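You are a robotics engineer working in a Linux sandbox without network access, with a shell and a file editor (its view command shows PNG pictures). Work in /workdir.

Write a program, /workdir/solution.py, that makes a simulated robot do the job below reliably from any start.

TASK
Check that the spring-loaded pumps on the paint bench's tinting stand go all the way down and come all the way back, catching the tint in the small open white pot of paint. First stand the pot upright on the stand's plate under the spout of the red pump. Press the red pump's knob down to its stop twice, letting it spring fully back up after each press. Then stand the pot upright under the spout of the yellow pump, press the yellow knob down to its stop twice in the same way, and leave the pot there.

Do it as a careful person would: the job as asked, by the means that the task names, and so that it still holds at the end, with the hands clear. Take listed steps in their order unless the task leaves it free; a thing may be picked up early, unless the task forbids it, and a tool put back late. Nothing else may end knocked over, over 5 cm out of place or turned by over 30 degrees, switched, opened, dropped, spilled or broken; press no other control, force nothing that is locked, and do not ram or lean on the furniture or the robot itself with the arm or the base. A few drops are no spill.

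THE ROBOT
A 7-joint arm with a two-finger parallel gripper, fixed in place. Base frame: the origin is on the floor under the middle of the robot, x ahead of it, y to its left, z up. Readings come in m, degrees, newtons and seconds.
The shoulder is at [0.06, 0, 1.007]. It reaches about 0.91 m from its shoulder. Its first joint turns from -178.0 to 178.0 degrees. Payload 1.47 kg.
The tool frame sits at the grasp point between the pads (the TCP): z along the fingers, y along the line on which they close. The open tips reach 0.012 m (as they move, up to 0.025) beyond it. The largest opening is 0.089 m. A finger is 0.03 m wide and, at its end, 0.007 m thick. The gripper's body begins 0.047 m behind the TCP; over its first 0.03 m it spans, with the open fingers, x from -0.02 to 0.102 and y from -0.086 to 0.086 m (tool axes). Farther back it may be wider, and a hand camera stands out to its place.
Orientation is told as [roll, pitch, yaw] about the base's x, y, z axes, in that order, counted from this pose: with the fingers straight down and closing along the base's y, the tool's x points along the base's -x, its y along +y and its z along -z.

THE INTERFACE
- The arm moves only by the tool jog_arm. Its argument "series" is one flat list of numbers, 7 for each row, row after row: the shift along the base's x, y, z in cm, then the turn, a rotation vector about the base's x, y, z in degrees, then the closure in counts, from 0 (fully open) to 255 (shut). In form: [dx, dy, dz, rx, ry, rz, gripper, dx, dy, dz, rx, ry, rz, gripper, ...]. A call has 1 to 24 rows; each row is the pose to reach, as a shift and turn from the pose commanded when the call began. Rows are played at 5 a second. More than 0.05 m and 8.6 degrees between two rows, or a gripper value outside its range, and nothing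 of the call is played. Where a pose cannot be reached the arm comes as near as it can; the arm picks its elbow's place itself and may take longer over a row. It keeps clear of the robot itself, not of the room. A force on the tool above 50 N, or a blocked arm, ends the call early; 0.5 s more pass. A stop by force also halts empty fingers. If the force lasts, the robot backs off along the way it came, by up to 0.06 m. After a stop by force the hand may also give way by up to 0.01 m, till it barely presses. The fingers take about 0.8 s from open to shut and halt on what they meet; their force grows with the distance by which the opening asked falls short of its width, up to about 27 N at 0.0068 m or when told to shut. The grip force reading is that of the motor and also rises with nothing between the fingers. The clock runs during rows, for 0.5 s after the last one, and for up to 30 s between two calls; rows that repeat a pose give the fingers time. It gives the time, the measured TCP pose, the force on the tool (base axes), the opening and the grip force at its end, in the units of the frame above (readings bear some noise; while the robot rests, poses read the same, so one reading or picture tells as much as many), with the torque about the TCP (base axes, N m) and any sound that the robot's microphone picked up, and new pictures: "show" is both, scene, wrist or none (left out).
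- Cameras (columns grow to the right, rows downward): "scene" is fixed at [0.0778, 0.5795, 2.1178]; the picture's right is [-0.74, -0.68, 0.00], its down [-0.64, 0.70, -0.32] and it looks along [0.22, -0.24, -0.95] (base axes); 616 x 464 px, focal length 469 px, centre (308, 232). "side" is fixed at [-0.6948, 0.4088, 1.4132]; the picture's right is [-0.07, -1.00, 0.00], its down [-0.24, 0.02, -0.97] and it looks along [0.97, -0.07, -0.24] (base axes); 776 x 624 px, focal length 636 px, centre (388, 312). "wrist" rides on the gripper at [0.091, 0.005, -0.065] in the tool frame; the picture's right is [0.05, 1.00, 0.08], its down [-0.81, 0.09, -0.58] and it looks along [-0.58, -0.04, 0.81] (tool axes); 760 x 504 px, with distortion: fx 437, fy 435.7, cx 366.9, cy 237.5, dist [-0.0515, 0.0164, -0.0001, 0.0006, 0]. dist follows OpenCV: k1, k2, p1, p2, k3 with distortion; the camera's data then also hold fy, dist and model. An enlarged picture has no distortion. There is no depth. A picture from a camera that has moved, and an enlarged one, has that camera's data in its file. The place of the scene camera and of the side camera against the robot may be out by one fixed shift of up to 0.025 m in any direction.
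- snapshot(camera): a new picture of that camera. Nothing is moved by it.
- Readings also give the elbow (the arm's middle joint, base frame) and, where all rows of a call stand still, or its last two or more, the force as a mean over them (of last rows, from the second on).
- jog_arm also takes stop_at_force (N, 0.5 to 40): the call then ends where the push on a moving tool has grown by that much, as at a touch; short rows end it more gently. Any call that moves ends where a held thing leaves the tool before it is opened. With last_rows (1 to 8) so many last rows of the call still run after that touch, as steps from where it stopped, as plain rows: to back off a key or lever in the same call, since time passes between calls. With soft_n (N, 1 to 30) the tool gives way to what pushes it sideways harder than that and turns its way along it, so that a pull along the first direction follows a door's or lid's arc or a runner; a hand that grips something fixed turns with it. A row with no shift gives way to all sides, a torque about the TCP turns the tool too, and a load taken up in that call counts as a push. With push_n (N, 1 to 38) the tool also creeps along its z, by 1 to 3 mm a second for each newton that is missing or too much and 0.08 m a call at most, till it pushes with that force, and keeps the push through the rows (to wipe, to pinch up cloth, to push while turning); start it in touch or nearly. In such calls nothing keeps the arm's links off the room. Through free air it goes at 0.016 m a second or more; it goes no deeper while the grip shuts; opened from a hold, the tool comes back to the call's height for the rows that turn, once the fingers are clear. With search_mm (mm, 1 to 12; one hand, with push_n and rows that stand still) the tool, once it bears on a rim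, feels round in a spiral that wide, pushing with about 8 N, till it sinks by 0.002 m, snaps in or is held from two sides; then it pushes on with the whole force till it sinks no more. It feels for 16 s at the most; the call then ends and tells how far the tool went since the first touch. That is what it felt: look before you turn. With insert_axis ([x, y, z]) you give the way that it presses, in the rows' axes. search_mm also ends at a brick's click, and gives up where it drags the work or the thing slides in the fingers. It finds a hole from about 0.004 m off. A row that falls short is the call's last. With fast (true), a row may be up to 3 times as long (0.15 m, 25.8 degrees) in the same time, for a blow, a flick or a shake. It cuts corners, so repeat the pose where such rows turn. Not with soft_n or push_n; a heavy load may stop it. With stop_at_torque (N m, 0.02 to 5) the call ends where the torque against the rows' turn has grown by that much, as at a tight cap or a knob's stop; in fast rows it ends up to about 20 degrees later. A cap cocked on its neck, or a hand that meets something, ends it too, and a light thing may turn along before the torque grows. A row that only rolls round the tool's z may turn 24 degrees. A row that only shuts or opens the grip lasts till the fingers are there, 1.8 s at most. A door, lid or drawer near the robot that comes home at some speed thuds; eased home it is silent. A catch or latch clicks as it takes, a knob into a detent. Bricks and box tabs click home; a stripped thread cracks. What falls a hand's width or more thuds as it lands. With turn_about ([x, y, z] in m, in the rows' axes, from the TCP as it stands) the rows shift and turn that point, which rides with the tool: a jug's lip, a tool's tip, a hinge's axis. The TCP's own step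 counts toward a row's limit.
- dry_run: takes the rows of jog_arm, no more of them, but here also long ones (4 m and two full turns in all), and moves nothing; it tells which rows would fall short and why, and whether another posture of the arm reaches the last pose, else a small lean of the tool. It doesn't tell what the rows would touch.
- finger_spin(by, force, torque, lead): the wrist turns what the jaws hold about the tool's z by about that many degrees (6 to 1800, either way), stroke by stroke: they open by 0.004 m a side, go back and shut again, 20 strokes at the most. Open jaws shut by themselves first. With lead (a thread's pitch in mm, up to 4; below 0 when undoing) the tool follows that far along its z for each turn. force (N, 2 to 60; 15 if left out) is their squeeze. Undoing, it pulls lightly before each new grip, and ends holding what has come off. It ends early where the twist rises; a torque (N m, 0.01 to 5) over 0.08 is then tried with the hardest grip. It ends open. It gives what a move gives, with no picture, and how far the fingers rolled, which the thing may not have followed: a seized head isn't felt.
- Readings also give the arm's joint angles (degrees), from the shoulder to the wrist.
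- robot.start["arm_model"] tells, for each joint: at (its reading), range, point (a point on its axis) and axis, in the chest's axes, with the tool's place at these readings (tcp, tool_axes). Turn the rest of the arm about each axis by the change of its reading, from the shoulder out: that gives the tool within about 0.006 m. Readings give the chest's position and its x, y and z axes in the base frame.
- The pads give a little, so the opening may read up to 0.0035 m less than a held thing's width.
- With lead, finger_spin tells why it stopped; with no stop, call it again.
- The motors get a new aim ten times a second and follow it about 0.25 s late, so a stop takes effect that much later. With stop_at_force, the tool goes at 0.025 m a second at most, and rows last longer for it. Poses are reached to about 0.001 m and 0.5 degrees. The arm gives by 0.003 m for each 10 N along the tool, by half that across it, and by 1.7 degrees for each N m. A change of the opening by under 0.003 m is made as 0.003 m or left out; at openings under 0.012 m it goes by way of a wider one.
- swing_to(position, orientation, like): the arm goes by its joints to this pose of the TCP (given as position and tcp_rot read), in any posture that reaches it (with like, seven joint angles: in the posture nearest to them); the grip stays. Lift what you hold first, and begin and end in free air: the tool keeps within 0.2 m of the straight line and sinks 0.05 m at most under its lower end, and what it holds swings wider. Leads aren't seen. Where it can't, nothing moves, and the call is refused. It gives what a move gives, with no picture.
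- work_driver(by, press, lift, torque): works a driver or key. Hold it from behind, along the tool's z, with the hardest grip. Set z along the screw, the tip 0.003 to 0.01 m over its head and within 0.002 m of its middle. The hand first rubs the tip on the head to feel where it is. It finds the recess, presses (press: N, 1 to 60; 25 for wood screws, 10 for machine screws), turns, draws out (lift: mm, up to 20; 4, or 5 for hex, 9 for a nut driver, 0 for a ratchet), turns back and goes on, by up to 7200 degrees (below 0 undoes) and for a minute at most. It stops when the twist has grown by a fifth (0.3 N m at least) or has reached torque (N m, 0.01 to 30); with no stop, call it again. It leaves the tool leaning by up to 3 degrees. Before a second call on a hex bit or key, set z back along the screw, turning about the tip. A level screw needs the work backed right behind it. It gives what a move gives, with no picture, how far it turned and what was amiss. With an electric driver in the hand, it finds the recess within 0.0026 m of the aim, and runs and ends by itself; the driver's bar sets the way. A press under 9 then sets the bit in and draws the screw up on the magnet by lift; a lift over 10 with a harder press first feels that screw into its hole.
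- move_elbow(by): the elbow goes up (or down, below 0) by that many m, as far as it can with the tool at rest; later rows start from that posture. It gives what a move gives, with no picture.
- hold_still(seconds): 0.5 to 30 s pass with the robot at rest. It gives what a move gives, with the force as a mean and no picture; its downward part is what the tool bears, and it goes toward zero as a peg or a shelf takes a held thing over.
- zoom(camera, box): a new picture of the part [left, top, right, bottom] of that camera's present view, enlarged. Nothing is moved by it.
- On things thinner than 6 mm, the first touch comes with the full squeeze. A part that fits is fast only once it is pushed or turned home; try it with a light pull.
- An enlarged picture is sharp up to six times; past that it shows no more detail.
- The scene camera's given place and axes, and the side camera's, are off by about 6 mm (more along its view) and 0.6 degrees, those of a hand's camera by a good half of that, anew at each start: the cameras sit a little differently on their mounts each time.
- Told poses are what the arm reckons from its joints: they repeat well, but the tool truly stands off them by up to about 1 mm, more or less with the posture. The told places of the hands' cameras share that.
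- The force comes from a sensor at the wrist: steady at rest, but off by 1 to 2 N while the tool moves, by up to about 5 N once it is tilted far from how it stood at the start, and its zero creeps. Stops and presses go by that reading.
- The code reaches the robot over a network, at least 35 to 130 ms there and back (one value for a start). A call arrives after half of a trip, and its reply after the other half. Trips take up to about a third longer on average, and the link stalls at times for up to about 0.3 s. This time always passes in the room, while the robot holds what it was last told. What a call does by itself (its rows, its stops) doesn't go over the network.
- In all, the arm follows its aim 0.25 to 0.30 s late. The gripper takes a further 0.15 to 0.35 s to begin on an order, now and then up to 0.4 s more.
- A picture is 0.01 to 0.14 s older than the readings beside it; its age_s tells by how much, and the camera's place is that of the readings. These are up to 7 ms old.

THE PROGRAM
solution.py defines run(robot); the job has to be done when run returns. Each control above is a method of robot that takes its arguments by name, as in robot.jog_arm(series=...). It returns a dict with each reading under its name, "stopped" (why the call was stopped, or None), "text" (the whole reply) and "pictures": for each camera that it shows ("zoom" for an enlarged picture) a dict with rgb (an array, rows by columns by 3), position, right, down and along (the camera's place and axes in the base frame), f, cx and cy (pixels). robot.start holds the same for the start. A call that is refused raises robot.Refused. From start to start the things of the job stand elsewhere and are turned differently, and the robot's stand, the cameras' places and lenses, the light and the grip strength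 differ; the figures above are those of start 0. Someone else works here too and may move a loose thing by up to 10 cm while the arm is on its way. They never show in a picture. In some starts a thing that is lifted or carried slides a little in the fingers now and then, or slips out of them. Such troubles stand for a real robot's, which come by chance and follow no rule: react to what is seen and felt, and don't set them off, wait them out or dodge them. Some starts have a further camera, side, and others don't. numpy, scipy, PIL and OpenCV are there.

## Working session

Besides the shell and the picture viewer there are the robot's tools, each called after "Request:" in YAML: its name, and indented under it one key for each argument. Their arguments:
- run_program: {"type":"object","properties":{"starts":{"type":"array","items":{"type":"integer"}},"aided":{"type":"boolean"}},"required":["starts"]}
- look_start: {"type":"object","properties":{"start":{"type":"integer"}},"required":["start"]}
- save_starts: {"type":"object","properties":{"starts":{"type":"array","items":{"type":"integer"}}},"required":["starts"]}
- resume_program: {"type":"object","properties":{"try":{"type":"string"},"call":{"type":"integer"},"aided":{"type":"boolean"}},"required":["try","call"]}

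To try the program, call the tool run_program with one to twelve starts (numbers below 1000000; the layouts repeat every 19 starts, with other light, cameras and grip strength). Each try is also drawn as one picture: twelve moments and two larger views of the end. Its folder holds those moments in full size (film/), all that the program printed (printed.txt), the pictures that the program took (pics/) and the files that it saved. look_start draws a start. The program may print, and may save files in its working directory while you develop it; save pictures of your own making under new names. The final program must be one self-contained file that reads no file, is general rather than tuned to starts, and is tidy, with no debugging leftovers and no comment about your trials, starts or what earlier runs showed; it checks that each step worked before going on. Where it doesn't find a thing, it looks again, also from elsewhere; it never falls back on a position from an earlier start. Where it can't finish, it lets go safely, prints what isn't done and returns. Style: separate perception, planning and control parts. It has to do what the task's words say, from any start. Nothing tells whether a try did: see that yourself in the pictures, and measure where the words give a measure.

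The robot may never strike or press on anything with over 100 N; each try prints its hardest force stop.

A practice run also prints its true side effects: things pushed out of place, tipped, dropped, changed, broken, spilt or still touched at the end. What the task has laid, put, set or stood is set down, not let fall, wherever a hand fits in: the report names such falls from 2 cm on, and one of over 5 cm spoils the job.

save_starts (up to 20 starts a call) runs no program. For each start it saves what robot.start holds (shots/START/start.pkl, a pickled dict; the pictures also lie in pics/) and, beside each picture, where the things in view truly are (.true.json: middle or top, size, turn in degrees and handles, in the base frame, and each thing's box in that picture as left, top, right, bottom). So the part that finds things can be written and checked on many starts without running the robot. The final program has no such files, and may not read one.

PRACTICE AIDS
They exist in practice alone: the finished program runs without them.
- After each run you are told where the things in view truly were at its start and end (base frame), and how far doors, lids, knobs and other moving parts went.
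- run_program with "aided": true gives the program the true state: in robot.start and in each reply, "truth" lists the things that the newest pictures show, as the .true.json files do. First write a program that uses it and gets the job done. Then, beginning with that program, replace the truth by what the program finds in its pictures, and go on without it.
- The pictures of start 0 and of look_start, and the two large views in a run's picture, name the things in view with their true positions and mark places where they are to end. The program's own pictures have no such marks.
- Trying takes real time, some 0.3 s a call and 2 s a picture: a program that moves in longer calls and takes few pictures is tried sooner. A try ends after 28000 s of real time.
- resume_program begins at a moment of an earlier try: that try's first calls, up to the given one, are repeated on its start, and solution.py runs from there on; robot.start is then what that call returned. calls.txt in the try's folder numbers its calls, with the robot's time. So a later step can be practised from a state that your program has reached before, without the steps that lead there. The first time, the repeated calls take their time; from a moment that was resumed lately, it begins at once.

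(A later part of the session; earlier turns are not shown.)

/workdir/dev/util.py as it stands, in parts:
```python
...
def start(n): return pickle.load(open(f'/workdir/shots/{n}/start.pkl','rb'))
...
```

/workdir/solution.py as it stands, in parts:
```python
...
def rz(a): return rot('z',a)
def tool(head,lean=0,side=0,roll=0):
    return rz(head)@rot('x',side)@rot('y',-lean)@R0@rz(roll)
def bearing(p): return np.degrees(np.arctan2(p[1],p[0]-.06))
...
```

View /workdir/dev/a.png

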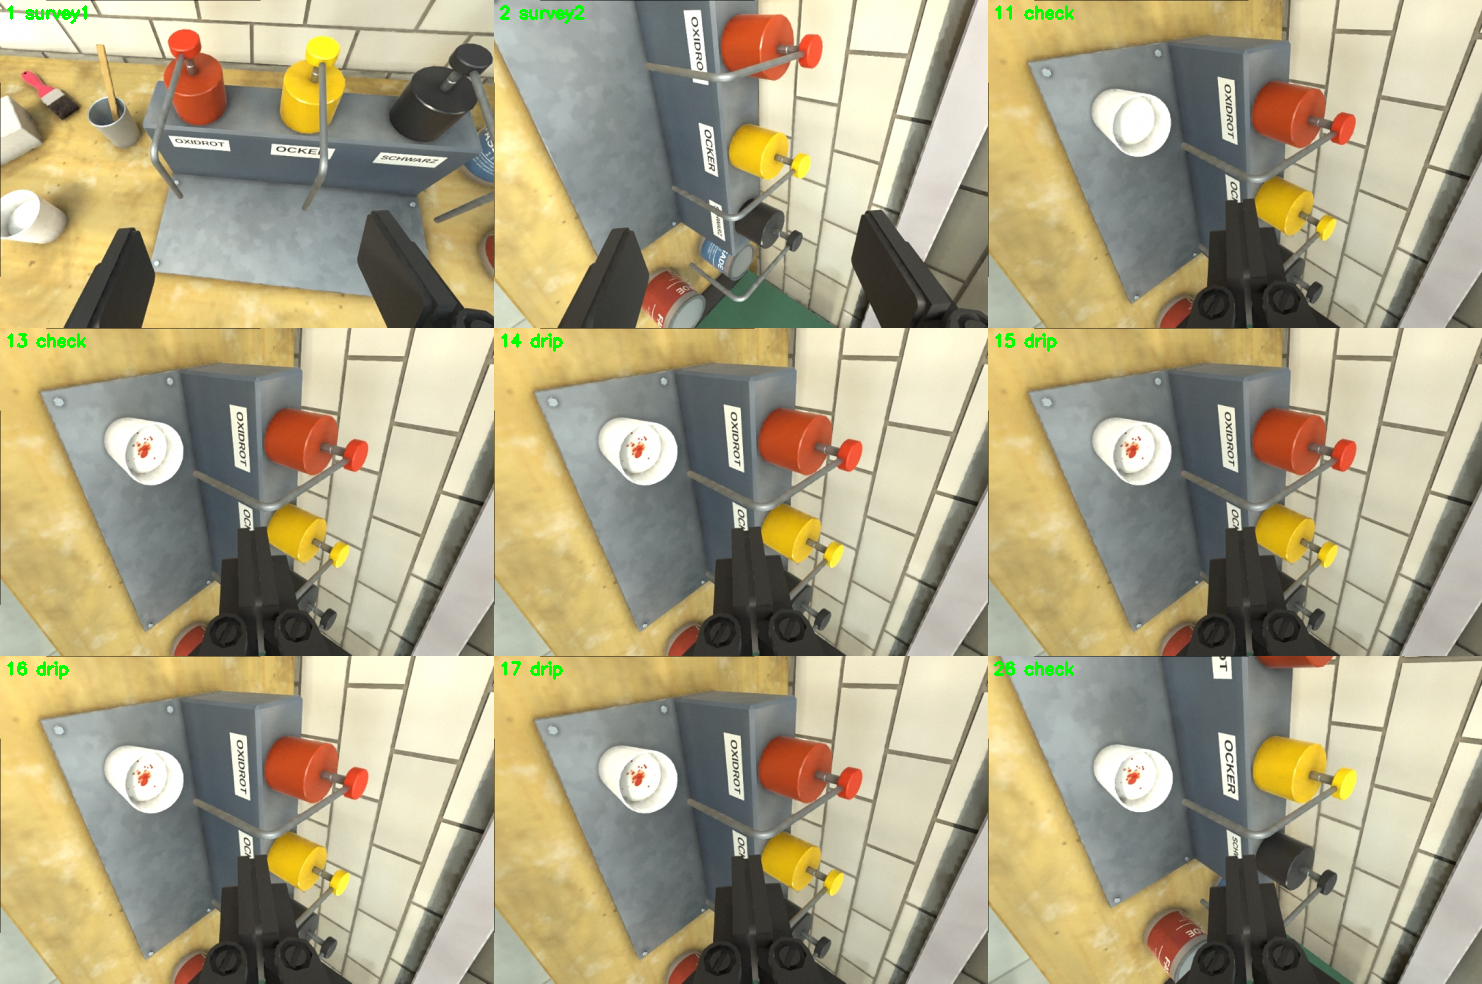

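Request:
resume_program:
  try: "007_start13"
  call: 103
  aided: true

```text
start 13: the program ran to its end; ended at 234 s after 50 calls; force stops 0; side effects: tinter red was pressed out of turn; the hand isn't clear of tinter yellow; picture: runs/008_start13/film.png
truly, at the start (base frame, m): tinting pot middle [0.655, -0.099, 0.924], turned 17.0 degrees; red tint stand top [0.444, -0.352, 0.894], turned -134.0 degrees; red tint pump middle [0.525, -0.43, 1.184], slid to -0.0 (shut 0.0, open 0.013); yellow tint stand top [0.326, -0.474, 0.894], turned -134.0 degrees; yellow tint pump middle [0.407, -0.553, 1.184], slid to -0.0 (shut 0.0, open 0.013)
truly, at the end (base frame, m): tinting pot middle [0.325, -0.474, 0.939], turned -31.0 degrees; red tint stand top [0.444, -0.352, 0.894], turned -134.0 degrees; red tint pump middle [0.525, -0.43, 1.184], slid to -0.0 (shut 0.0, open 0.013); yellow tint stand top [0.326, -0.474, 0.894], turned -134.0 degrees; yellow tint pump middle [0.407, -0.553, 1.184], slid to -0.0 (shut 0.0, open 0.013); black tint pump middle [0.289, -0.675, 1.184], slid to -0.0 (shut 0.0, open 0.013)
truly, parts that move: red tint pump slides from 0 (shut) to 13 (open) mm: -0 at the start, -0 to 13 on the way, -0 at the end; yellow tint pump slides from 0 (shut) to 13 (open) mm: -0 at the start, -0 to 13 on the way, -0 at the end; black tint pump slides from 0 (shut) to 13 (open) mm: -0 at the start, -0 to -0 on the way, -0 at the end
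.5  1.1  5.6  2.9 -8.6 -2.6] None
X 49 err 32.6 [0.4331, -0.5754, 1.2148] [3.47, -1.08, 26.95] [-1.0, 63.6, 122.1] [-0.4 -0.5  1.2  5.8  3.  -9.  -2.8] None
X 51 err 34.6 [0.433, -0.5753, 1.2148] [3.66, -1.17, 28.5] [-1.0, 63.8, 122.1] [-0.5 -0.5  1.3  6.   3.2 -9.4 -3. ] None
X 53 err 45.4 [0.4328, -0.5748, 1.2236] [3.79, -1.33, 30.02] [-1.4, 65.1, 121.9] [ -0.6  -1.    1.5   5.9   3.7 -10.2  -3.5] stopped in row 4: the arm was blocked (hand on something outside); the commanded pose is now the measured one
go 218.6 None [0.4333, -0.576, 1.2289] F [1.2, -0.1, 0.4] T [-0.15, -0.03, -0.11] w 0.0 21.9 q [-35, 6, -22, 96, 6, 18, -5] pot [0.325, -0.474, 0.939] 0 [-0.0, 0.0003, -0.0] []
   off by [ 0.0005 -0.0012 -0.0097]
go 219.8 None [0.4386, -0.5815, 1.2488] F [0.7, 0.0, -1.1] T [-0.09, 0.01, -0.07] w 0.0 22.9 q [-39, 16, -22, 71, 9, 48, -4] pot [0.325, -0.474, 0.939] 0 [-0.0, -0.0, -0.0] []
go 221.7 None [0.4384, -0.5814, 1.2331] F [1.2, 0.1, -0.7] T [-0.07, 0.08, -0.11] w 0.0 22.2 q [-38, 15, -22, 75, 9, 45, -5] pot [0.325, -0.474, 0.939] 0 [-0.0, -0.0, -0.0] []
grip 222.9 None [0.4384, -0.5815, 1.233] F [0.62, -0.03, -0.76] T [-0.09, 0.0, -0.06] w 0.0 22.7 q [-38, 15, -22, 75, 9, 45, -5] pot [0.325, -0.474, 0.939] 0 [-0.0, -0.0, -0.0] []
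X lean 45 [-38.8  15.3 -22.5  75.5   9.3  45.7  -5.2] [0.2, 44.7, 123.3]
X 25 err 15.0 [0.4376, -0.5808, 1.223] [2.98, -2.49, 12.5] [0.1, 46.3, 123.3] [ 0.8 -1.7  0.   5.  -0.4 -5.  -0.1] None
X 35 err 21.0 [0.4374, -0.581, 1.219] [3.28, -1.67, 18.13] [0.0, 46.9, 123.3] [ 0.9 -2.2  0.1  6.8 -0.3 -6.8 -0.2] None
X 40 err 24.7 [0.4375, -0.5804, 1.2177] [3.59, -2.03, 20.99] [0.0, 47.2, 123.3] [ 1.  -2.5  0.1  7.5 -0.4 -7.7 -0.3] None
X 45 err 29.6 [0.4373, -0.5802, 1.2176] [4.24, -2.7, 25.63] [-0.1, 47.8, 123.3] [ 1.2 -2.8  0.1  8.3 -0.4 -8.7 -0.3] None
X 47 err 31.5 [0.4373, -0.5802, 1.2175] [3.06, -1.83, 27.35] [-0.1, 47.9, 123.3] [ 1.2 -2.9  0.1  8.5 -0.4 -8.9 -0.3] None
X 49 err 33.5 [0.4372, -0.5801, 1.2175] [3.22, -2.0, 28.99] [-0.1, 48.1, 123.2] [ 1.2 -3.   0.1  8.8 -0.4 -9.3 -0.3] None
X 51 err 45.2 [0.437, -0.5802, 1.2272] [3.29, -1.93, 30.31] [-0.2, 49.2, 123.2] [ 1.4 -3.5  0.   8.6 -0.6 -9.7 -0.2] stopped in row 4: the arm was blocked (hand on something outside); the commanded pose is now the measured one
go 234.3 None [0.4374, -0.5807, 1.2317] F [0.8, -0.1, -0.8] T [-0.05, 0.04, -0.08] w 0.0 22.8 q [-38, 15, -22, 75, 9, 46, -4] pot [0.325, -0.474, 0.939] 0 [-0.0, -0.0, -0.0] []
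   off by [ 0.0004 -0.0005 -0.0105]
```

```bash
cd /workdir; d=$(ls -d runs/008*); grep -E '^X|FAIL' $d/printed.txt | sed 's/, /,/g' | cut -c1-170
```

```text
X lean 34 [-45.4  28.7 -21.   48.8  12.8  70.   -4.4] [0.0,34.0,122.7]
X 25 err 14.0 [0.4408,-0.5849,1.2238] [3.26,-4.61,12.81] [-0.1,35.6,122.7] [ 2.3 -4.3 -0.5  9.6 -1.2 -6.9 -0.3] None
X 35 err 20.3 [0.4406,-0.5844,1.2201] [4.31,-5.88,18.68] [-0.1,36.3,122.7] [ 3.  -5.5 -0.5 12.6 -1.5 -9.3 -0.3] None
X 40 err 24.1 [0.4406,-0.5844,1.2189] [5.47,-6.88,21.97] [-0.2,36.6,122.7] [  3.2  -6.1  -0.6  13.8  -1.7 -10.3  -0.3] None
X 45 err 29.1 [0.4405,-0.5842,1.2189] [5.24,-5.17,25.71] [-0.3,37.0,122.7] [  3.4  -6.5  -0.6  14.6  -1.7 -11.1  -0.4] None
X 47 err 31.1 [0.4405,-0.5842,1.2189] [4.19,-4.55,27.48] [-0.2,37.1,122.7] [  3.4  -6.6  -0.6  14.8  -1.7 -11.3  -0.4] None
X 49 err 33.0 [0.4404,-0.5841,1.2188] [4.59,-5.12,29.71] [-0.2,37.3,122.7] [  3.5  -6.8  -0.6  15.3  -1.8 -11.7  -0.4] None
X 51 err 35.0 [0.4404,-0.584,1.2188] [4.68,-5.22,31.47] [-0.2,37.4,122.7] [  3.6  -7.   -0.6  15.7  -1.9 -12.2  -0.4] None
X 53 err 44.0 [0.4395,-0.5825,1.2258] [4.63,-5.19,32.9] [-0.3,38.1,122.7] [  3.8  -7.8  -0.7  16.   -2.1 -12.4  -0.3] stopped in row 4: the arm was blocked (hand on somet
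X lean 45 [-39.1  15.3 -22.   75.7   9.2  45.2  -4.9] [-0.1,44.9,123.0]
X 25 err 14.8 [0.438,-0.5818,1.2231] [3.58,-2.93,12.64] [-0.2,46.6,123.0] [ 0.7 -1.7  0.   5.1 -0.3 -5.  -0.2] None
X 35 err 20.7 [0.4378,-0.5814,1.219] [4.43,-3.93,18.28] [-0.3,47.3,122.9] [ 0.9 -2.3  0.   6.8 -0.4 -6.9 -0.2] None
X 40 err 24.6 [0.4378,-0.5813,1.2179] [4.38,-3.91,20.78] [-0.3,47.6,122.9] [ 1.  -2.5  0.   7.6 -0.4 -7.8 -0.3] None
X 45 err 29.5 [0.4377,-0.5812,1.2178] [3.24,-2.0,25.76] [-0.4,47.9,122.9] [ 1.1 -2.7  0.   8.1 -0.4 -8.5 -0.3] None
X 47 err 31.5 [0.4377,-0.5811,1.2178] [3.19,-1.72,27.56] [-0.4,48.1,122.9] [ 1.1 -2.9  0.   8.4 -0.4 -8.8 -0.4] None
X 49 err 33.4 [0.4376,-0.581,1.2177] [3.25,-1.76,28.95] [-0.4,48.4,122.9] [ 1.2 -3.   0.   8.7 -0.4 -9.3 -0.4] None
X 51 err 35.4 [0.4375,-0.5809,1.2177] [3.37,-1.86,30.38] [-0.4,48.6,122.8] [ 1.2 -3.1  0.1  9.  -0.4 -9.7 -0.4] None
X 53 err 45.7 [0.4372,-0.5809,1.226] [3.73,-2.27,32.03] [-0.5,49.5,122.8] [  1.3  -3.6   0.    8.8  -0.5 -10.   -0.4] stopped in row 4: the arm was blocked (hand on somet
X lean 60 [-35.9   6.9 -22.1  96.9   7.   16.9  -4.8] [-0.2,59.9,122.8]
X 25 err 14.2 [0.4335,-0.5759,1.2204] [3.04,-2.14,11.93] [-0.6,61.7,122.5] [-0.1 -0.4  0.4  3.4  1.3 -4.9 -1.2] None
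X 35 err 20.9 [0.4335,-0.5758,1.2171] [3.35,-0.8,16.93] [-0.8,62.3,122.4] [-0.3 -0.4  0.8  4.4  2.  -6.4 -1.9] None
X 40 err 23.8 [0.4334,-0.5757,1.215] [2.47,-0.11,19.99] [-0.9,62.6,122.3] [-0.3 -0.4  0.9  4.9  2.4 -7.2 -2.2] None
X 45 err 28.4 [0.4333,-0.5755,1.2146] [2.93,-0.36,23.55] [-1.0,63.1,122.2] [-0.4 -0.5  1.   5.4  2.7 -8.2 -2.5] None
X 47 err 30.3 [0.4332,-0.5754,1.2145] [3.27,-0.77,25.23] [-1.0,63.4,122.2] [-0.4 -0.5  1.1  5.6  2.9 -8.6 -2.6] None
X 49 err 32.6 [0.4331,-0.5754,1.2148] [3.47,-1.08,26.95] [-1.0,63.6,122.1] [-0.4 -0.5  1.2  5.8  3.  -9.  -2.8] None
X 51 err 34.6 [0.433,-0.5753,1.2148] [3.66,-1.17,28.5] [-1.0,63.8,122.1] [-0.5 -0.5  1.3  6.   3.2 -9.4 -3. ] None
X 53 err 45.4 [0.4328,-0.5748,1.2236] [3.79,-1.33,30.02] [-1.4,65.1,121.9] [ -0.6  -1.    1.5   5.9   3.7 -10.2  -3.5] stopped in row 4: the arm was blocked (hand on some
X lean 45 [-38.8  15.3 -22.5  75.5   9.3  45.7  -5.2] [0.2,44.7,123.3]
X 25 err 15.0 [0.4376,-0.5808,1.223] [2.98,-2.49,12.5] [0.1,46.3,123.3] [ 0.8 -1.7  0.   5.  -0.4 -5.  -0.1] None
X 35 err 21.0 [0.4374,-0.581,1.219] [3.28,-1.67,18.13] [0.0,46.9,123.3] [ 0.9 -2.2  0.1  6.8 -0.3 -6.8 -0.2] None
X 40 err 24.7 [0.4375,-0.5804,1.2177] [3.59,-2.03,20.99] [0.0,47.2,123.3] [ 1.  -2.5  0.1  7.5 -0.4 -7.7 -0.3] None
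X 45 err 29.6 [0.4373,-0.5802,1.2176] [4.24,-2.7,25.63] [-0.1,47.8,123.3] [ 1.2 -2.8  0.1  8.3 -0.4 -8.7 -0.3] None
X 47 err 31.5 [0.4373,-0.5802,1.2175] [3.06,-1.83,27.35] [-0.1,47.9,123.3] [ 1.2 -2.9  0.1  8.5 -0.4 -8.9 -0.3] None
X 49 err 33.5 [0.4372,-0.5801,1.2175] [3.22,-2.0,28.99] [-0.1,48.1,123.2] [ 1.2 -3.   0.1  8.8 -0.4 -9.3 -0.3] None
X 51 err 45.2 [0.437,-0.5802,1.2272] [3.29,-1.93,30.31] [-0.2,49.2,123.2] [ 1.4 -3.5  0.   8.6 -0.6 -9.7 -0.2] stopped in row 4: the arm was blocked (hand on something ou
```

```bash
cd /workdir; cat > dev/kin.py <<'E'
import sys; sys.path.insert(0,'/workdir/dev')
from util import *
from scipy.optimize import least_squares,nnls
m=start(13)['arm_model']; ch=np.array([0,0,1.007])
def fk(q):
    P=np.array(m['point']+[m['tcp']]); A=np.array(m['axis']); R=np.array(m['tool_axes']).T
    for i in range(6,-1,-1):
        Q=Rot.from_rotvec(np.array(m['axis'][i])*np.radians(q[i]-m['at'][i])).as_matrix()
        P[i+1:]=(P[i+1:]-P[i])@Q.T+P[i]; A[i+1:]=A[i+1:]@Q.T; R=Q@R
    return P+ch,A,R
def jac(q):
    P,A,R=fk(q); tip=P[7]+R@[-.014,0,.0215]
    return np.cross(A,tip-P[:7]).T,A.T
E
python3 - <<'E'
import sys; sys.path.insert(0,'dev')
from kin import *
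exec(open('solution.py').read().split('REC=[]')[0])
D=[(np.array([-45.4,28.7,-21,48.8,12.8,70,-4.4])+[3.6,-7,-.6,15.7,-1.9,-12.2,-.4],[4.1,-5.1,32.2],35.0,3.4,[.4404,-.584,1.2188]),
(np.array([-39.1,15.3,-22,75.7,9.2,45.2,-4.9])+[1.2,-3.1,.1,9,-.4,-9.7,-.4],[2.8,-1.8,31.1],35.4,3.7,[.4375,-.5809,1.2177]),
(np.array([-35.9,6.9,-22.1,96.9,7,16.9,-4.8])+[-.5,-.5,1.3,6,3.2,-9.4,-3],[3,-1.1,29.4],34.6,3.9,[.433,-.5753,1.2148]),
(np.array([15.5,16.4,26.6,65.2,-9.6,77,5]),[5,1.7,37.1],34,3.1,[.5644,.3563,1.213]),
(np.array([60.5,-21.5,-112.5,84.5,-33.5,41.5,19.5]),[-3,.7,38.8],35.3,None,[.3466,-.6217,1.2172])]
A=[];b=[]
for q,F,e,r,p in D:
    J,W=jac(q); t=J.T@F; print(fk(q)[0][7]-p,t)
    A.append(J[2]*t); b.append(e/1000)
    ax=rz(bearing(p))@[0,-1,0]
    if r: A.append(ax@W*t*.5); b.append(np.radians(r)*.5)
A=np.array(A);b=np.array(b)
for G in ([[1,1,0,0,0,0,0],[0,0,1,1,1,0,0],[0,0,0,0,0,1,1]],[[1,1,1,1,0,0,0],[0,0,0,0,1,1,1]],[[1,1,0,0,0,0,0],[0,0,1,1,0,0,0],[0,0,0,0,1,1,1]]):
    G=np.array(G,float); c,_=nnls(A@G.T,b); c=c@G; print(1/c,(A@c-b)*1000)
for r in (.62,.71):
  for lean in (24,32,40,48):
    R=tool(0,lean,0,180); p=np.array([.06+r,0,1.2])-R@[-.014,0,.0215]; q=np.array([0,20,0,60,0,60,0.]); out=[]
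    for j3 in (0,20,40,60,70,80,90,100):
        f=lambda q: np.r_[(fk(q)[0][7]-p)*100,Rot.from_matrix(fk(q)[2]@R.T).as_rotvec(degrees=True),q[2]-j3]
        s=least_squares(f,q); q=s.x
        if s.cost>.01: break
        J,_=jac(q); C=J@np.diag(c)@J.T
        out.append('%.2f/%.2f(%d,%.3f)'%(C[2,2]*1000,np.hypot(C[0,2],C[1,2])*1000,q[0],fk(q)[0][3][2]))
    print(r,lean,*out)
E
```

```text
[-0.0001 -0.0009 -0.    ] [  0.4596 -20.5407  -1.6763 -17.9208   0.5119  -7.9429   0.0115]
[ 0.0008 -0.0005  0.    ] [  0.9559 -19.9787  -0.5772 -18.6542   0.3645  -7.8674   0.022 ]
[ 0.0005 -0.0007 -0.0013] [  1.3419 -18.6842   0.5093 -18.4291  -0.2077  -7.8944   0.0307]
[ 0.0007  0.0005 -0.0004] [ -0.9185 -20.4863   1.2745 -18.3916  -0.7675  -7.0949  -0.0218]
[ 0.0033  0.0004 -0.0047] [ -1.6758  15.4173   6.6523 -21.5022  -1.2664  -8.4286  -0.0281]
[1098.6042 1098.6042  469.7012  469.7012  469.7012 1457.519  1457.519 ] [-0.3283  1.1073  1.4046 -1.1673  2.1331 -3.8163 -3.4122  3.6602 -0.261 ]
[ 682.9451  682.9451  682.9451  682.9451 1011.4497 1011.4497 1011.4497] [ 1.3393  1.8429  1.9831 -0.9517  2.0012 -3.9033 -2.4499  3.9638 -5.0333]
[1103.774  1103.774   468.0157  468.0157 1470.1665 1470.1665 1470.1665] [-0.3289  1.0819  1.418  -1.1724  2.154  -3.8041 -3.4101  3.6241 -0.2461]
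0.62 24 0.87/0.01(0,1.272) 0.84/0.03(-14,1.271) 0.78/0.06(-27,1.268) 0.69/0.08(-38,1.260) 0.64/0.09(-41,1.253) 0.59/0.11(-43,1.244) 0.54/0.12(-44,1.231) 0.50/0.15(-43,1.217)
0.62 32 0.97/0.02(0,1.291) 0.94/0.05(-17,1.291) 0.86/0.09(-34,1.290) 0.76/0.12(-50,1.287) 0.72/0.13(-56,1.283) 0.69/0.13(-60,1.275) 0.65/0.14(-61,1.260) 0.62/0.15(-59,1.237)
0.62 40 1.06/0.04(0,1.299) 1.02/0.06(-19,1.299) 0.92/0.10(-39,1.299) 0.81/0.13(-59,1.299) 0.76/0.14(-69,1.299) 0.73/0.14(-78,1.299) 0.72/0.15(-83,1.296) 0.71/0.14(-76,1.267)
0.62 48 1.13/0.04(0,1.303) 1.09/0.06(-20,1.303) 0.98/0.10(-42,1.303) 0.85/0.13(-64,1.300) 0.80/0.14(-78,1.294)
0.71 24
0.71 32 1.01/0.08(0,1.213) 0.97/0.09(-7,1.212) 0.88/0.10(-14,1.207) 0.73/0.10(-18,1.200) 0.65/0.09(-19,1.196) 0.59/0.10(-20,1.192) 0.54/0.12(-20,1.189) 0.51/0.16(-19,1.185)
0.71 40 1.15/0.03(0,1.261) 1.12/0.04(-13,1.260) 1.03/0.06(-26,1.255) 0.92/0.08(-36,1.244) 0.85/0.09(-40,1.234) 0.79/0.11(-42,1.222) 0.72/0.14(-42,1.208) 0.67/0.18(-41,1.191)
0.71 48 1.23/0.00(0,1.278) 1.20/0.05(-16,1.278) 1.10/0.09(-32,1.274) 0.98/0.12(-45,1.265) 0.93/0.13(-50,1.256) 0.88/0.13(-53,1.242) 0.83/0.15(-54,1.222) 0.79/0.17(-53,1.197)
```

```bash
cd /workdir && ls -la . dev runs | head -100 && cat dev/aided.py
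```

```text
.:
total 32
drwxr-xr-x  7 agent agent 4096 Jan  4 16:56 .
drwxr-xr-x 22 root  root  4096 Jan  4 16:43 ..
drwxr-xr-x  2 agent agent 4096 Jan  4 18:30 dev
drwxr-xr-x  2 agent agent 4096 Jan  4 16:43 pics
drwxr-xr-x 10 agent agent 4096 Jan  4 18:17 runs
drwxr-xr-x 62 agent agent 4096 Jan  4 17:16 shots
-rw-r--r--  1 agent agent 3905 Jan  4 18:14 solution.py
drwxr-xr-x  3 agent agent 4096 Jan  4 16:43 start0

dev:
total 4116
drwxr-xr-x 2 agent agent    4096 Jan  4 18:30 .
drwxr-xr-x 7 agent agent    4096 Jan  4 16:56 ..
-rw-r--r-- 1 agent agent 2167940 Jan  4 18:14 a.png
-rw-r--r-- 1 agent agent    6053 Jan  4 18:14 aided.py
-rw-r--r-- 1 agent agent 2004070 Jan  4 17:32 b.png
-rw-r--r-- 1 agent agent     566 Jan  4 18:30 kin.py
-rw-r--r-- 1 agent agent     509 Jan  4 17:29 m.py
-rw-r--r-- 1 agent agent     708 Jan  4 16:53 mont.py
-rw-r--r-- 1 agent agent     433 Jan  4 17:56 rec.py
-rw-r--r-- 1 agent agent    2067 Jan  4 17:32 util.py

runs:
total 40
drwxr-xr-x 10 agent agent 4096 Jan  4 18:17 .
drwxr-xr-x  7 agent agent 4096 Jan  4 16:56 ..
drwxr-xr-x  4 agent agent 4096 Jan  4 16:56 002_start0
drwxr-xr-x  4 agent agent 4096 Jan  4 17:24 005_start0
drwxr-xr-x  4 agent agent 4096 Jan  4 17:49 006_start10
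drwxr-xr-x  4 agent agent 4096 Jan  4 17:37 006_start12
drwxr-xr-x  4 agent agent 4096 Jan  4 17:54 006_start3
drwxr-xr-x  4 agent agent 4096 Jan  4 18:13 007_start12
drwxr-xr-x  4 agent agent 4096 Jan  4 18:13 007_start13
drwxr-xr-x  4 agent agent 4096 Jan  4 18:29 008_start13
import numpy as np, pickle
from scipy.spatial.transform import Rotation as Rot
np.set_printoptions(precision=4,suppress=True,linewidth=200)
UP=np.array([0,0,1.]); R0=np.diag([-1.,1,-1]); SH=np.array([.06,0,1.007])
def rot(ax,a): return Rot.from_euler(ax,a,degrees=True).as_matrix()
def rz(a): return rot('z',a)
def tool(head,lean=0,side=0,roll=0):
    return rz(head)@rot('x',side)@rot('y',-lean)@R0@rz(roll)
def bearing(p): return np.degrees(np.arctan2(p[1],p[0]-.06))
REC=[]
class Arm:
    def __init__(s,r):
        s.r=r; s.o=r.start; s.g=0; s.T={}
        c=r.start['pictures']['wrist']
        s.cp=s.R.T@(c['position']-s.p); s.cR=s.R.T@np.array([c['right'],c['down'],c['along']]).T
        s.log('start')
    @property
    def p(s): return np.array(s.o['position'])
    @property
    def R(s): return Rot.from_euler('xyz',s.o['tcp_rot'],degrees=True).as_matrix()@R0
    def log(s,tag):
        o=s.o; s.T.update({t['name']:t for t in o.get('truth',[])}); T=s.T; pot=T.get('tinting pot',{})
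        print(tag,o['t'],o['stopped'],o['position'],'F',o.get('mean force',o['contact_force']),'T',o['wrist_torque'],'w',o['width'],o['grasp_force'],'q',[int(a) for a in o['joint angles']],'pot',pot.get('centre'),pot.get('tilt'),[t['now'] for t in T.values() if 'now' in t],[ (k,o[k]) for k in o if 'sound' in k or 'heard' in k])
        if o.get('pictures'): REC.append((tag,o,dict(T)))
    def swing(s,p,R):
        s.o=s.r.swing_to(position=list(map(float,p)),orientation=list(map(float,Rot.from_matrix(R@R0).as_euler('xyz',degrees=True))),like=[float(bearing(p)),-30,0,80,0,60,0]); s.log('swing')
    def go(s,p,R=None,v=.15,g=None,tag='go',**k):
        R=s.R if R is None else R
        if g is not None: s.g=g
        d=np.array(p)-s.p; w=Rot.from_matrix(R@s.R.T).as_rotvec(degrees=True)
        n=max(2,int(np.ceil(max(np.linalg.norm(d)/(v*.2),np.linalg.norm(w)/8)*1.5)))
        if n>24:
            s.go(s.p+d/2,Rot.from_rotvec(w/2,degrees=True).as_matrix()@s.R,v); return s.go(p,R,v,tag=tag,**k)
        u=np.arange(1,n+1)/n; u=3*u*u-2*u**3
        ser=[float(x) for a in u for x in [*(d*a*100),*(w*a),s.g]]
        if np.linalg.norm(d)>.02:
            o=s.r.dry_run(series=ser)
            if o.get('would fall short') and 'row' in o['would fall short'] and 'no row' not in o['would fall short']: print(tag,o['text']); raise RuntimeError('short')
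            s.dry={k:v for k,v in o.items() if k!='truth'}
        s.o=s.r.jog_arm(series=ser,**k); s.log(tag)
        if np.linalg.norm(s.p-p)>.003: print('   off by',s.p-p)
    def grip(s,g,tag='grip',**k):
        s.g=g; s.o=s.r.jog_arm(series=[0,0,0,0,0,0,g]*3,**k); s.log(tag)
    def aim(s,target,head,lean,dist,roll,off=8):
        R=tool(head,lean,0,roll)
        d=R@s.cR@[0,-np.sin(np.radians(off)),np.cos(np.radians(off))]
        return target-d*dist-R@s.cp,R
def run(robot):
    try: main(robot)
    except RuntimeError as e: print('FAILED',e)
    pickle.dump(REC,open('rec.pkl','wb'))
def main(robot):
    A=Arm(robot); T=A.T
    kr=np.array(T['red tint pump']['handles'][0]); ky=np.array(T['yellow tint pump']['handles'][0])
    gr=np.array(T['red tint stand']['top']); gy=np.array(T['yellow tint stand']['top'])
    yaw=np.degrees(np.arctan2(*(ky-kr)[1::-1])); S=rz(yaw); fw=yaw+90
    W=lambda *a: gr+S@np.array(a)
    A.go(A.p+[0,0,.07])
    mid=W(.085,.08,.25)
    b=(bearing(A.p)+fw)/2
    A.go(SH+rz(b)@[.28,0,.29],tool(b,10,0,90 if A.o['joint angles'][6]<0 else 270))
    A.go(*A.aim(mid,fw+10,58,.35,180),show='wrist',tag='survey1')
    A.go(*A.aim(mid,fw,48,.37,90),show='wrist',tag='survey2')
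    A.go(W(-.05,-.16,.36),tool(fw-35,15))
    LEAN=35
    def grasp(rim,h):
        R=tool(h,LEAN,5)
        c=rim+rz(h)@[0,-.041,-.010]
        return c-R[:,2]*.012,R
    getrim=lambda: np.array(T['tinting pot']['centre'])+[0,0,.045]
    for goal,knob in ((gr,kr),(gy,ky)):
        rim=getrim(); h=bearing(rim)-30
        A.go(*A.aim(rim-UP*.03,h,20,.34,0),g=150,show='wrist',tag='pot1')
        rim=getrim(); h=bearing(rim)-30
        p,R=grasp(rim,h)
        A.go(p+UP*.05+rz(h)@[-.05,0,0],tool(h,25,5),show='wrist',tag='pot2')
        rim=getrim(); p,R=grasp(rim,h)
        A.go(p+UP*.042+rz(h)@[-.012,0,0],R,show='wrist',tag='pot3')
        if np.linalg.norm(getrim()-rim)>.003:
            print('MOVED'); rim=getrim(); p,R=grasp(rim,h)
            A.go(p+UP*.042+rz(h)@[-.012,0,0],R,show='wrist',tag='pot3')
        A.go(p,R,stop_at_force=5)
        A.grip(255,show='wrist',tag='gripped')
        h2=bearing(goal)-30
        p2,R2=grasp(goal+UP*.09,h2)
        A.go([*p[:2],p2[2]+.015],R,v=.05); A.grip(255,tag='lifted')
        A.go(p2+UP*.015+S@[-.06,-.04,0],R2,v=.1,show='wrist',tag='carry')
        A.go(p2+UP*.015,R2,v=.06,show='wrist',tag='over')
        A.go(p2-UP*.01,R2,v=.012,stop_at_force=2,tag='down'); A.grip(255)
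        A.grip(150,tag='released',show='wrist')
        A.go(A.p+UP*.042+rz(h2)@[-.012,0,0],R2,v=.05)
        A.go(*A.aim(goal+UP*.06,h2,20,.34,0),show='wrist',tag='placed')
        chk=A.aim(goal+S@[0,.08,.19],fw,42,.37,90)
        A.go(goal+S@[-.06,-.14,.37],tool(fw-35,15))
        A.go(*chk,g=255,show='both',tag='check')
        hk=bearing(knob)
        for lean in range(16,50,4):
            Rp=tool(hk,lean,0,180); pp=knob-Rp@[-.014,0,.0215]
            d=pp+UP*.035+rz(hk)@[.005,0,0]-A.p; w=Rot.from_matrix(Rp@A.R.T).as_rotvec(degrees=True)
            if 'would fall short' not in robot.dry_run(series=[*map(float,d*100),*map(float,w),255]): break
        print('lean',lean)
        A.go(pp+UP*.025,Rp,tag='hover',show='wrist')
        A.go(pp+UP*.004,Rp)
        for n in (5,12,20,28,34,38):
            A.o=robot.jog_arm(series=[0,0,0,0,0,0,255]*10,push_n=n,insert_axis=[0,0,-1]); A.log('push%d'%n)
        print(A.o['text'])
        A.go(A.p+UP*.05,Rp,v=.03)
        A.go(pp+UP*.025,Rp,v=.03)
        A.go(*chk,show='wrist',tag='check')
        if knob is kr:
            for t in (3,5,10,20):
                robot.hold_still(seconds=t); A.grip(255,show='wrist',tag='drip')
            A.go(goal+S@[-.06,-.14,.37],tool(fw-35,15))
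```

```bash
cd /workdir && cat dev/util.py dev/kin.py dev/rec.py dev/m.py dev/mont.py; cat solution.py
```

```text
import pickle,json,glob,numpy as np,cv2
def truth(n):
    T={}
    for f in glob.glob(f'/workdir/shots/{n}/pics/*.true.json'):
        for t in json.load(open(f))['things']: T[t['name']]=t
    return T
def start(n): return pickle.load(open(f'/workdir/shots/{n}/start.pkl','rb'))
def frame(T):
    r=np.array(T['red tint pump']['handles'][0]); y=np.array(T['yellow tint pump']['handles'][0])
    g=np.array(T['red tint stand']['top']); gy=np.array(T['yellow tint stand']['top'])
    a=(y-r)+(gy-g); a[2]=0; a/=np.linalg.norm(a); b=np.array([-a[1],a[0],0])
    o=g.copy()
    return o,np.array([a,b,[0,0,1]])   # origin red goal on plate; x to yellow, y to wall
def ray(c,u,v):
    fy=c.get('fy',c['f'])
    K=np.array([[c['f'],0,c['cx']],[0,fy,c['cy']],[0,0,1]])
    p=cv2.undistortPoints(np.array([[[u,v]]],float),K,np.array(c.get('dist',np.zeros(5)),float))[0,0]
    d=p[0]*np.array(c['right'])+p[1]*np.array(c['down'])+np.array(c['along'])
    return np.array(c['position']),d/np.linalg.norm(d)
def tri(rays):
    A=np.zeros((3,3));b=np.zeros(3)
    for o,d in rays:
        M=np.eye(3)-np.outer(d,d);A+=M;b+=M@o
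    return np.linalg.solve(A,b)
def sray(n,cam,u,v):
    o,R=frame(truth(n)); p,d=ray(start(n)['pictures'][cam],u,v)
    return R@(p-o),R@d
def load(path):
    c=json.load(open(path[:-4]+'.json')); c={k:(np.array(v) if isinstance(v,list) else v) for k,v in c.items()}
    c['rgb']=np.ascontiguousarray(cv2.imread(path)[:,:,::-1]); return c
def proj(c,P):
    d=np.asarray(P,float)-c['position']; z=d@c['along']; x=d@c['right']/z; y=d@c['down']/z
    k=c.get('dist',np.zeros(5)); r=x*x+y*y; g=1+k[0]*r+k[1]*r*r+k[4]*r**3
    xd=x*g+2*k[2]*x*y+k[3]*(r+2*x*x); yd=y*g+k[2]*(r+2*y*y)+2*k[3]*x*y
    return np.stack([c['cx']+c['f']*xd,c['cy']+c.get('fy',c['f'])*yd],-1)
from scipy.spatial.transform import Rotation as Rot
def pose(s): return np.array(s['position']),Rot.from_euler('xyz',s['tcp_rot'],degrees=True).as_matrix()@np.diag([-1.,1,-1])
def circ(c,r,n=60):
    a=np.linspace(0,2*np.pi,n); return np.array(c)+r*np.stack([np.cos(a),np.sin(a),0*a],1)
import sys; sys.path.insert(0,'/workdir/dev')
from util import *
from scipy.optimize import least_squares,nnls
m=start(13)['arm_model']; ch=np.array([0,0,1.007])
def fk(q):
    P=np.array(m['point']+[m['tcp']]); A=np.array(m['axis']); R=np.array(m['tool_axes']).T
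    for i in range(6,-1,-1):
        Q=Rot.from_rotvec(np.array(m['axis'][i])*np.radians(q[i]-m['at'][i])).as_matrix()
        P[i+1:]=(P[i+1:]-P[i])@Q.T+P[i]; A[i+1:]=A[i+1:]@Q.T; R=Q@R
    return P+ch,A,R
def jac(q):
    P,A,R=fk(q); tip=P[7]+R@[-.014,0,.0215]
    return np.cross(A,tip-P[:7]).T,A.T
import sys,pickle,cv2
sys.path.insert(0,'/workdir/dev')
from mont import mont
rec=pickle.load(open(sys.argv[1]+'/rec.pkl','rb')); ims=[]
print([(i,r[0]) for i,r in enumerate(rec)])
for i in map(int,sys.argv[2:]):
    tag,o,T=rec[i]
    im=cv2.resize(o['pictures']['wrist']['rgb'],None,fx=.65,fy=.65,interpolation=cv2.INTER_AREA); cv2.putText(im,f'{i} {tag}',(5,18),0,.55,(0,255,0),2); ims.append(im)
mont(ims,3,'/workdir/dev/a.png')
import sys,glob,cv2,os,numpy as np
sys.path.insert(0,'/workdir/dev')
from mont import mont
d=sys.argv[1]; cols=int(sys.argv[2]); sc=float(sys.argv[3])
ims=[]
for n in sys.argv[4:]:
    for f in sorted(glob.glob(f'{d}/pics/{n}*.png')):
        im=cv2.resize(cv2.imread(f),None,fx=sc,fy=sc,interpolation=cv2.INTER_AREA)[:,:,::-1].copy()
        cv2.putText(im,(f.split('/')[1][:14]+' ' if '*' in d else '')+os.path.basename(f)[:-4],(5,18),0,0.55,(0,255,0),2); ims.append(im)
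mont(ims,cols,'/workdir/dev/a.png')
import pickle,sys,cv2,numpy as np
def mont(ims,cols,path):
    h=max(i.shape[0] for i in ims); w=max(i.shape[1] for i in ims)
    rows=(len(ims)+cols-1)//cols
    M=np.zeros((rows*h,cols*w,3),np.uint8)
    for k,i in enumerate(ims):
        M[(k//cols)*h:(k//cols)*h+i.shape[0],(k%cols)*w:(k%cols)*w+i.shape[1]]=i
    cv2.imwrite(path,M[:,:,::-1])
if __name__=='__main__':
    cam=sys.argv[1]; a=[int(x) for x in sys.argv[3:]]
    ims=[]
    for n in a:
        s=pickle.load(open(f'shots/{n}/start.pkl','rb'))
        if cam not in s['pictures']: continue
        im=s['pictures'][cam]['rgb'].copy()
        cv2.putText(im,str(n),(5,25),0,0.9,(0,255,0),2)
        ims.append(im)
    mont(ims,3,sys.argv[2])
import numpy as np, pickle
from scipy.spatial.transform import Rotation as Rot
np.set_printoptions(precision=4,suppress=True,linewidth=200)
UP=np.array([0,0,1.]); R0=np.diag([-1.,1,-1]); SH=np.array([.06,0,1.007])
def rot(ax,a): return Rot.from_euler(ax,a,degrees=True).as_matrix()
def rz(a): return rot('z',a)
def tool(head,lean=0,side=0,roll=0):
    return rz(head)@rot('x',side)@rot('y',-lean)@R0@rz(roll)
def bearing(p): return np.degrees(np.arctan2(p[1],p[0]-.06))
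REC=[]
class Arm:
    def __init__(s,r):
        s.r=r; s.o=r.start; s.g=0; s.T={}
        c=r.start['pictures']['wrist']
        s.cp=s.R.T@(c['position']-s.p); s.cR=s.R.T@np.array([c['right'],c['down'],c['along']]).T
        s.log('start')
    @property
    def p(s): return np.array(s.o['position'])
    @property
    def R(s): return Rot.from_euler('xyz',s.o['tcp_rot'],degrees=True).as_matrix()@R0
    def log(s,tag):
        o=s.o; s.T.update({t['name']:t for t in o.get('truth',[])}); T=s.T; pot=T.get('tinting pot',{})
        print(tag,o['t'],o['stopped'],o['position'],'F',o.get('mean force',o['contact_force']),'T',o['wrist_torque'],'w',o['width'],o['grasp_force'],'q',[int(a) for a in o['joint angles']],'pot',pot.get('centre'),pot.get('tilt'),[t['now'] for t in T.values() if 'now' in t],[ (k,o[k]) for k in o if 'sound' in k or 'heard' in k])
        if o.get('pictures'): REC.append((tag,o,dict(T)))
    def swing(s,p,R):
        s.o=s.r.swing_to(position=list(map(float,p)),orientation=list(map(float,Rot.from_matrix(R@R0).as_euler('xyz',degrees=True))),like=[float(bearing(p)),-30,0,80,0,60,0]); s.log('swing')
    def go(s,p,R=None,v=.15,g=None,tag='go',**k):
        R=s.R if R is None else R
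        if g is not None: s.g=g
        d=np.array(p)-s.p; w=Rot.from_matrix(R@s.R.T).as_rotvec(degrees=True)
        n=max(2,int(np.ceil(max(np.linalg.norm(d)/(v*.2),np.linalg.norm(w)/8)*1.5)))
        if n>24:
            s.go(s.p+d/2,Rot.from_rotvec(w/2,degrees=True).as_matrix()@s.R,v); return s.go(p,R,v,tag=tag,**k)
        u=np.arange(1,n+1)/n; u=3*u*u-2*u**3
        ser=[float(x) for a in u for x in [*(d*a*100),*(w*a),s.g]]
        if np.linalg.norm(d)>.02:
            o=s.r.dry_run(series=ser)
            if o.get('would fall short') and 'row' in o['would fall short'] and 'no row' not in o['would fall short']: print(tag,o['text']); raise RuntimeError('short')
            s.dry={k:v for k,v in o.items() if k!='truth'}
        s.o=s.r.jog_arm(series=ser,**k); s.log(tag)
        if np.linalg.norm(s.p-p)>.003: print('   off by',s.p-p)
    def grip(s,g,tag='grip',**k):
        s.g=g; s.o=s.r.jog_arm(series=[0,0,0,0,0,0,g]*3,**k); s.log(tag)
    def aim(s,target,head,lean,dist,roll,off=8):
        R=tool(head,lean,0,roll)
        d=R@s.cR@[0,-np.sin(np.radians(off)),np.cos(np.radians(off))]
        return target-d*dist-R@s.cp,R
def run(robot):
    try: main(robot)
    except RuntimeError as e: print('FAILED',e)
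    pickle.dump(REC,open('rec.pkl','wb'))
def main(robot):
    robot.start['pictures']=robot.snapshot(camera='wrist')['pictures']
    A=Arm(robot); T=A.T; A.g=255
    knob=np.array([0.441,-0.586,1.204]); hk=bearing(knob)
    for lean,el in ((34,0),(45,0),(60,0),(45,.03)):
        Rp=tool(hk,lean,0,180); pp=knob-Rp@[-.014,0,.0215]
        A.go(pp+UP*.02,Rp)
        if el: A.o=robot.move_elbow(by=el)
        A.go(pp+UP*.004,Rp); A.grip(255)
        p0=A.p; q0=np.array(A.o['joint angles']); c=0
        print('X lean',lean,q0,A.o['tcp_rot'])
        for st in [25,10,5,5]+[2]*12:
            c+=st
            A.o=robot.jog_arm(series=[0,0,-st/20,0,0,0,255]+[0,0,-st/10,0,0,0,255]*3); o=A.o
            print('X',c,'err %.1f'%(c-1000*(p0[2]-A.p[2])),o['position'],o.get('mean force'),o['tcp_rot'],np.round(np.array(o['joint angles'])-q0,1),o['stopped'])
            if o['stopped'] or o['contact_force'][2]>41: break
        A.go(A.p+UP*(.015 if A.o['stopped'] else c/1000+.005),Rp,v=.05)
```

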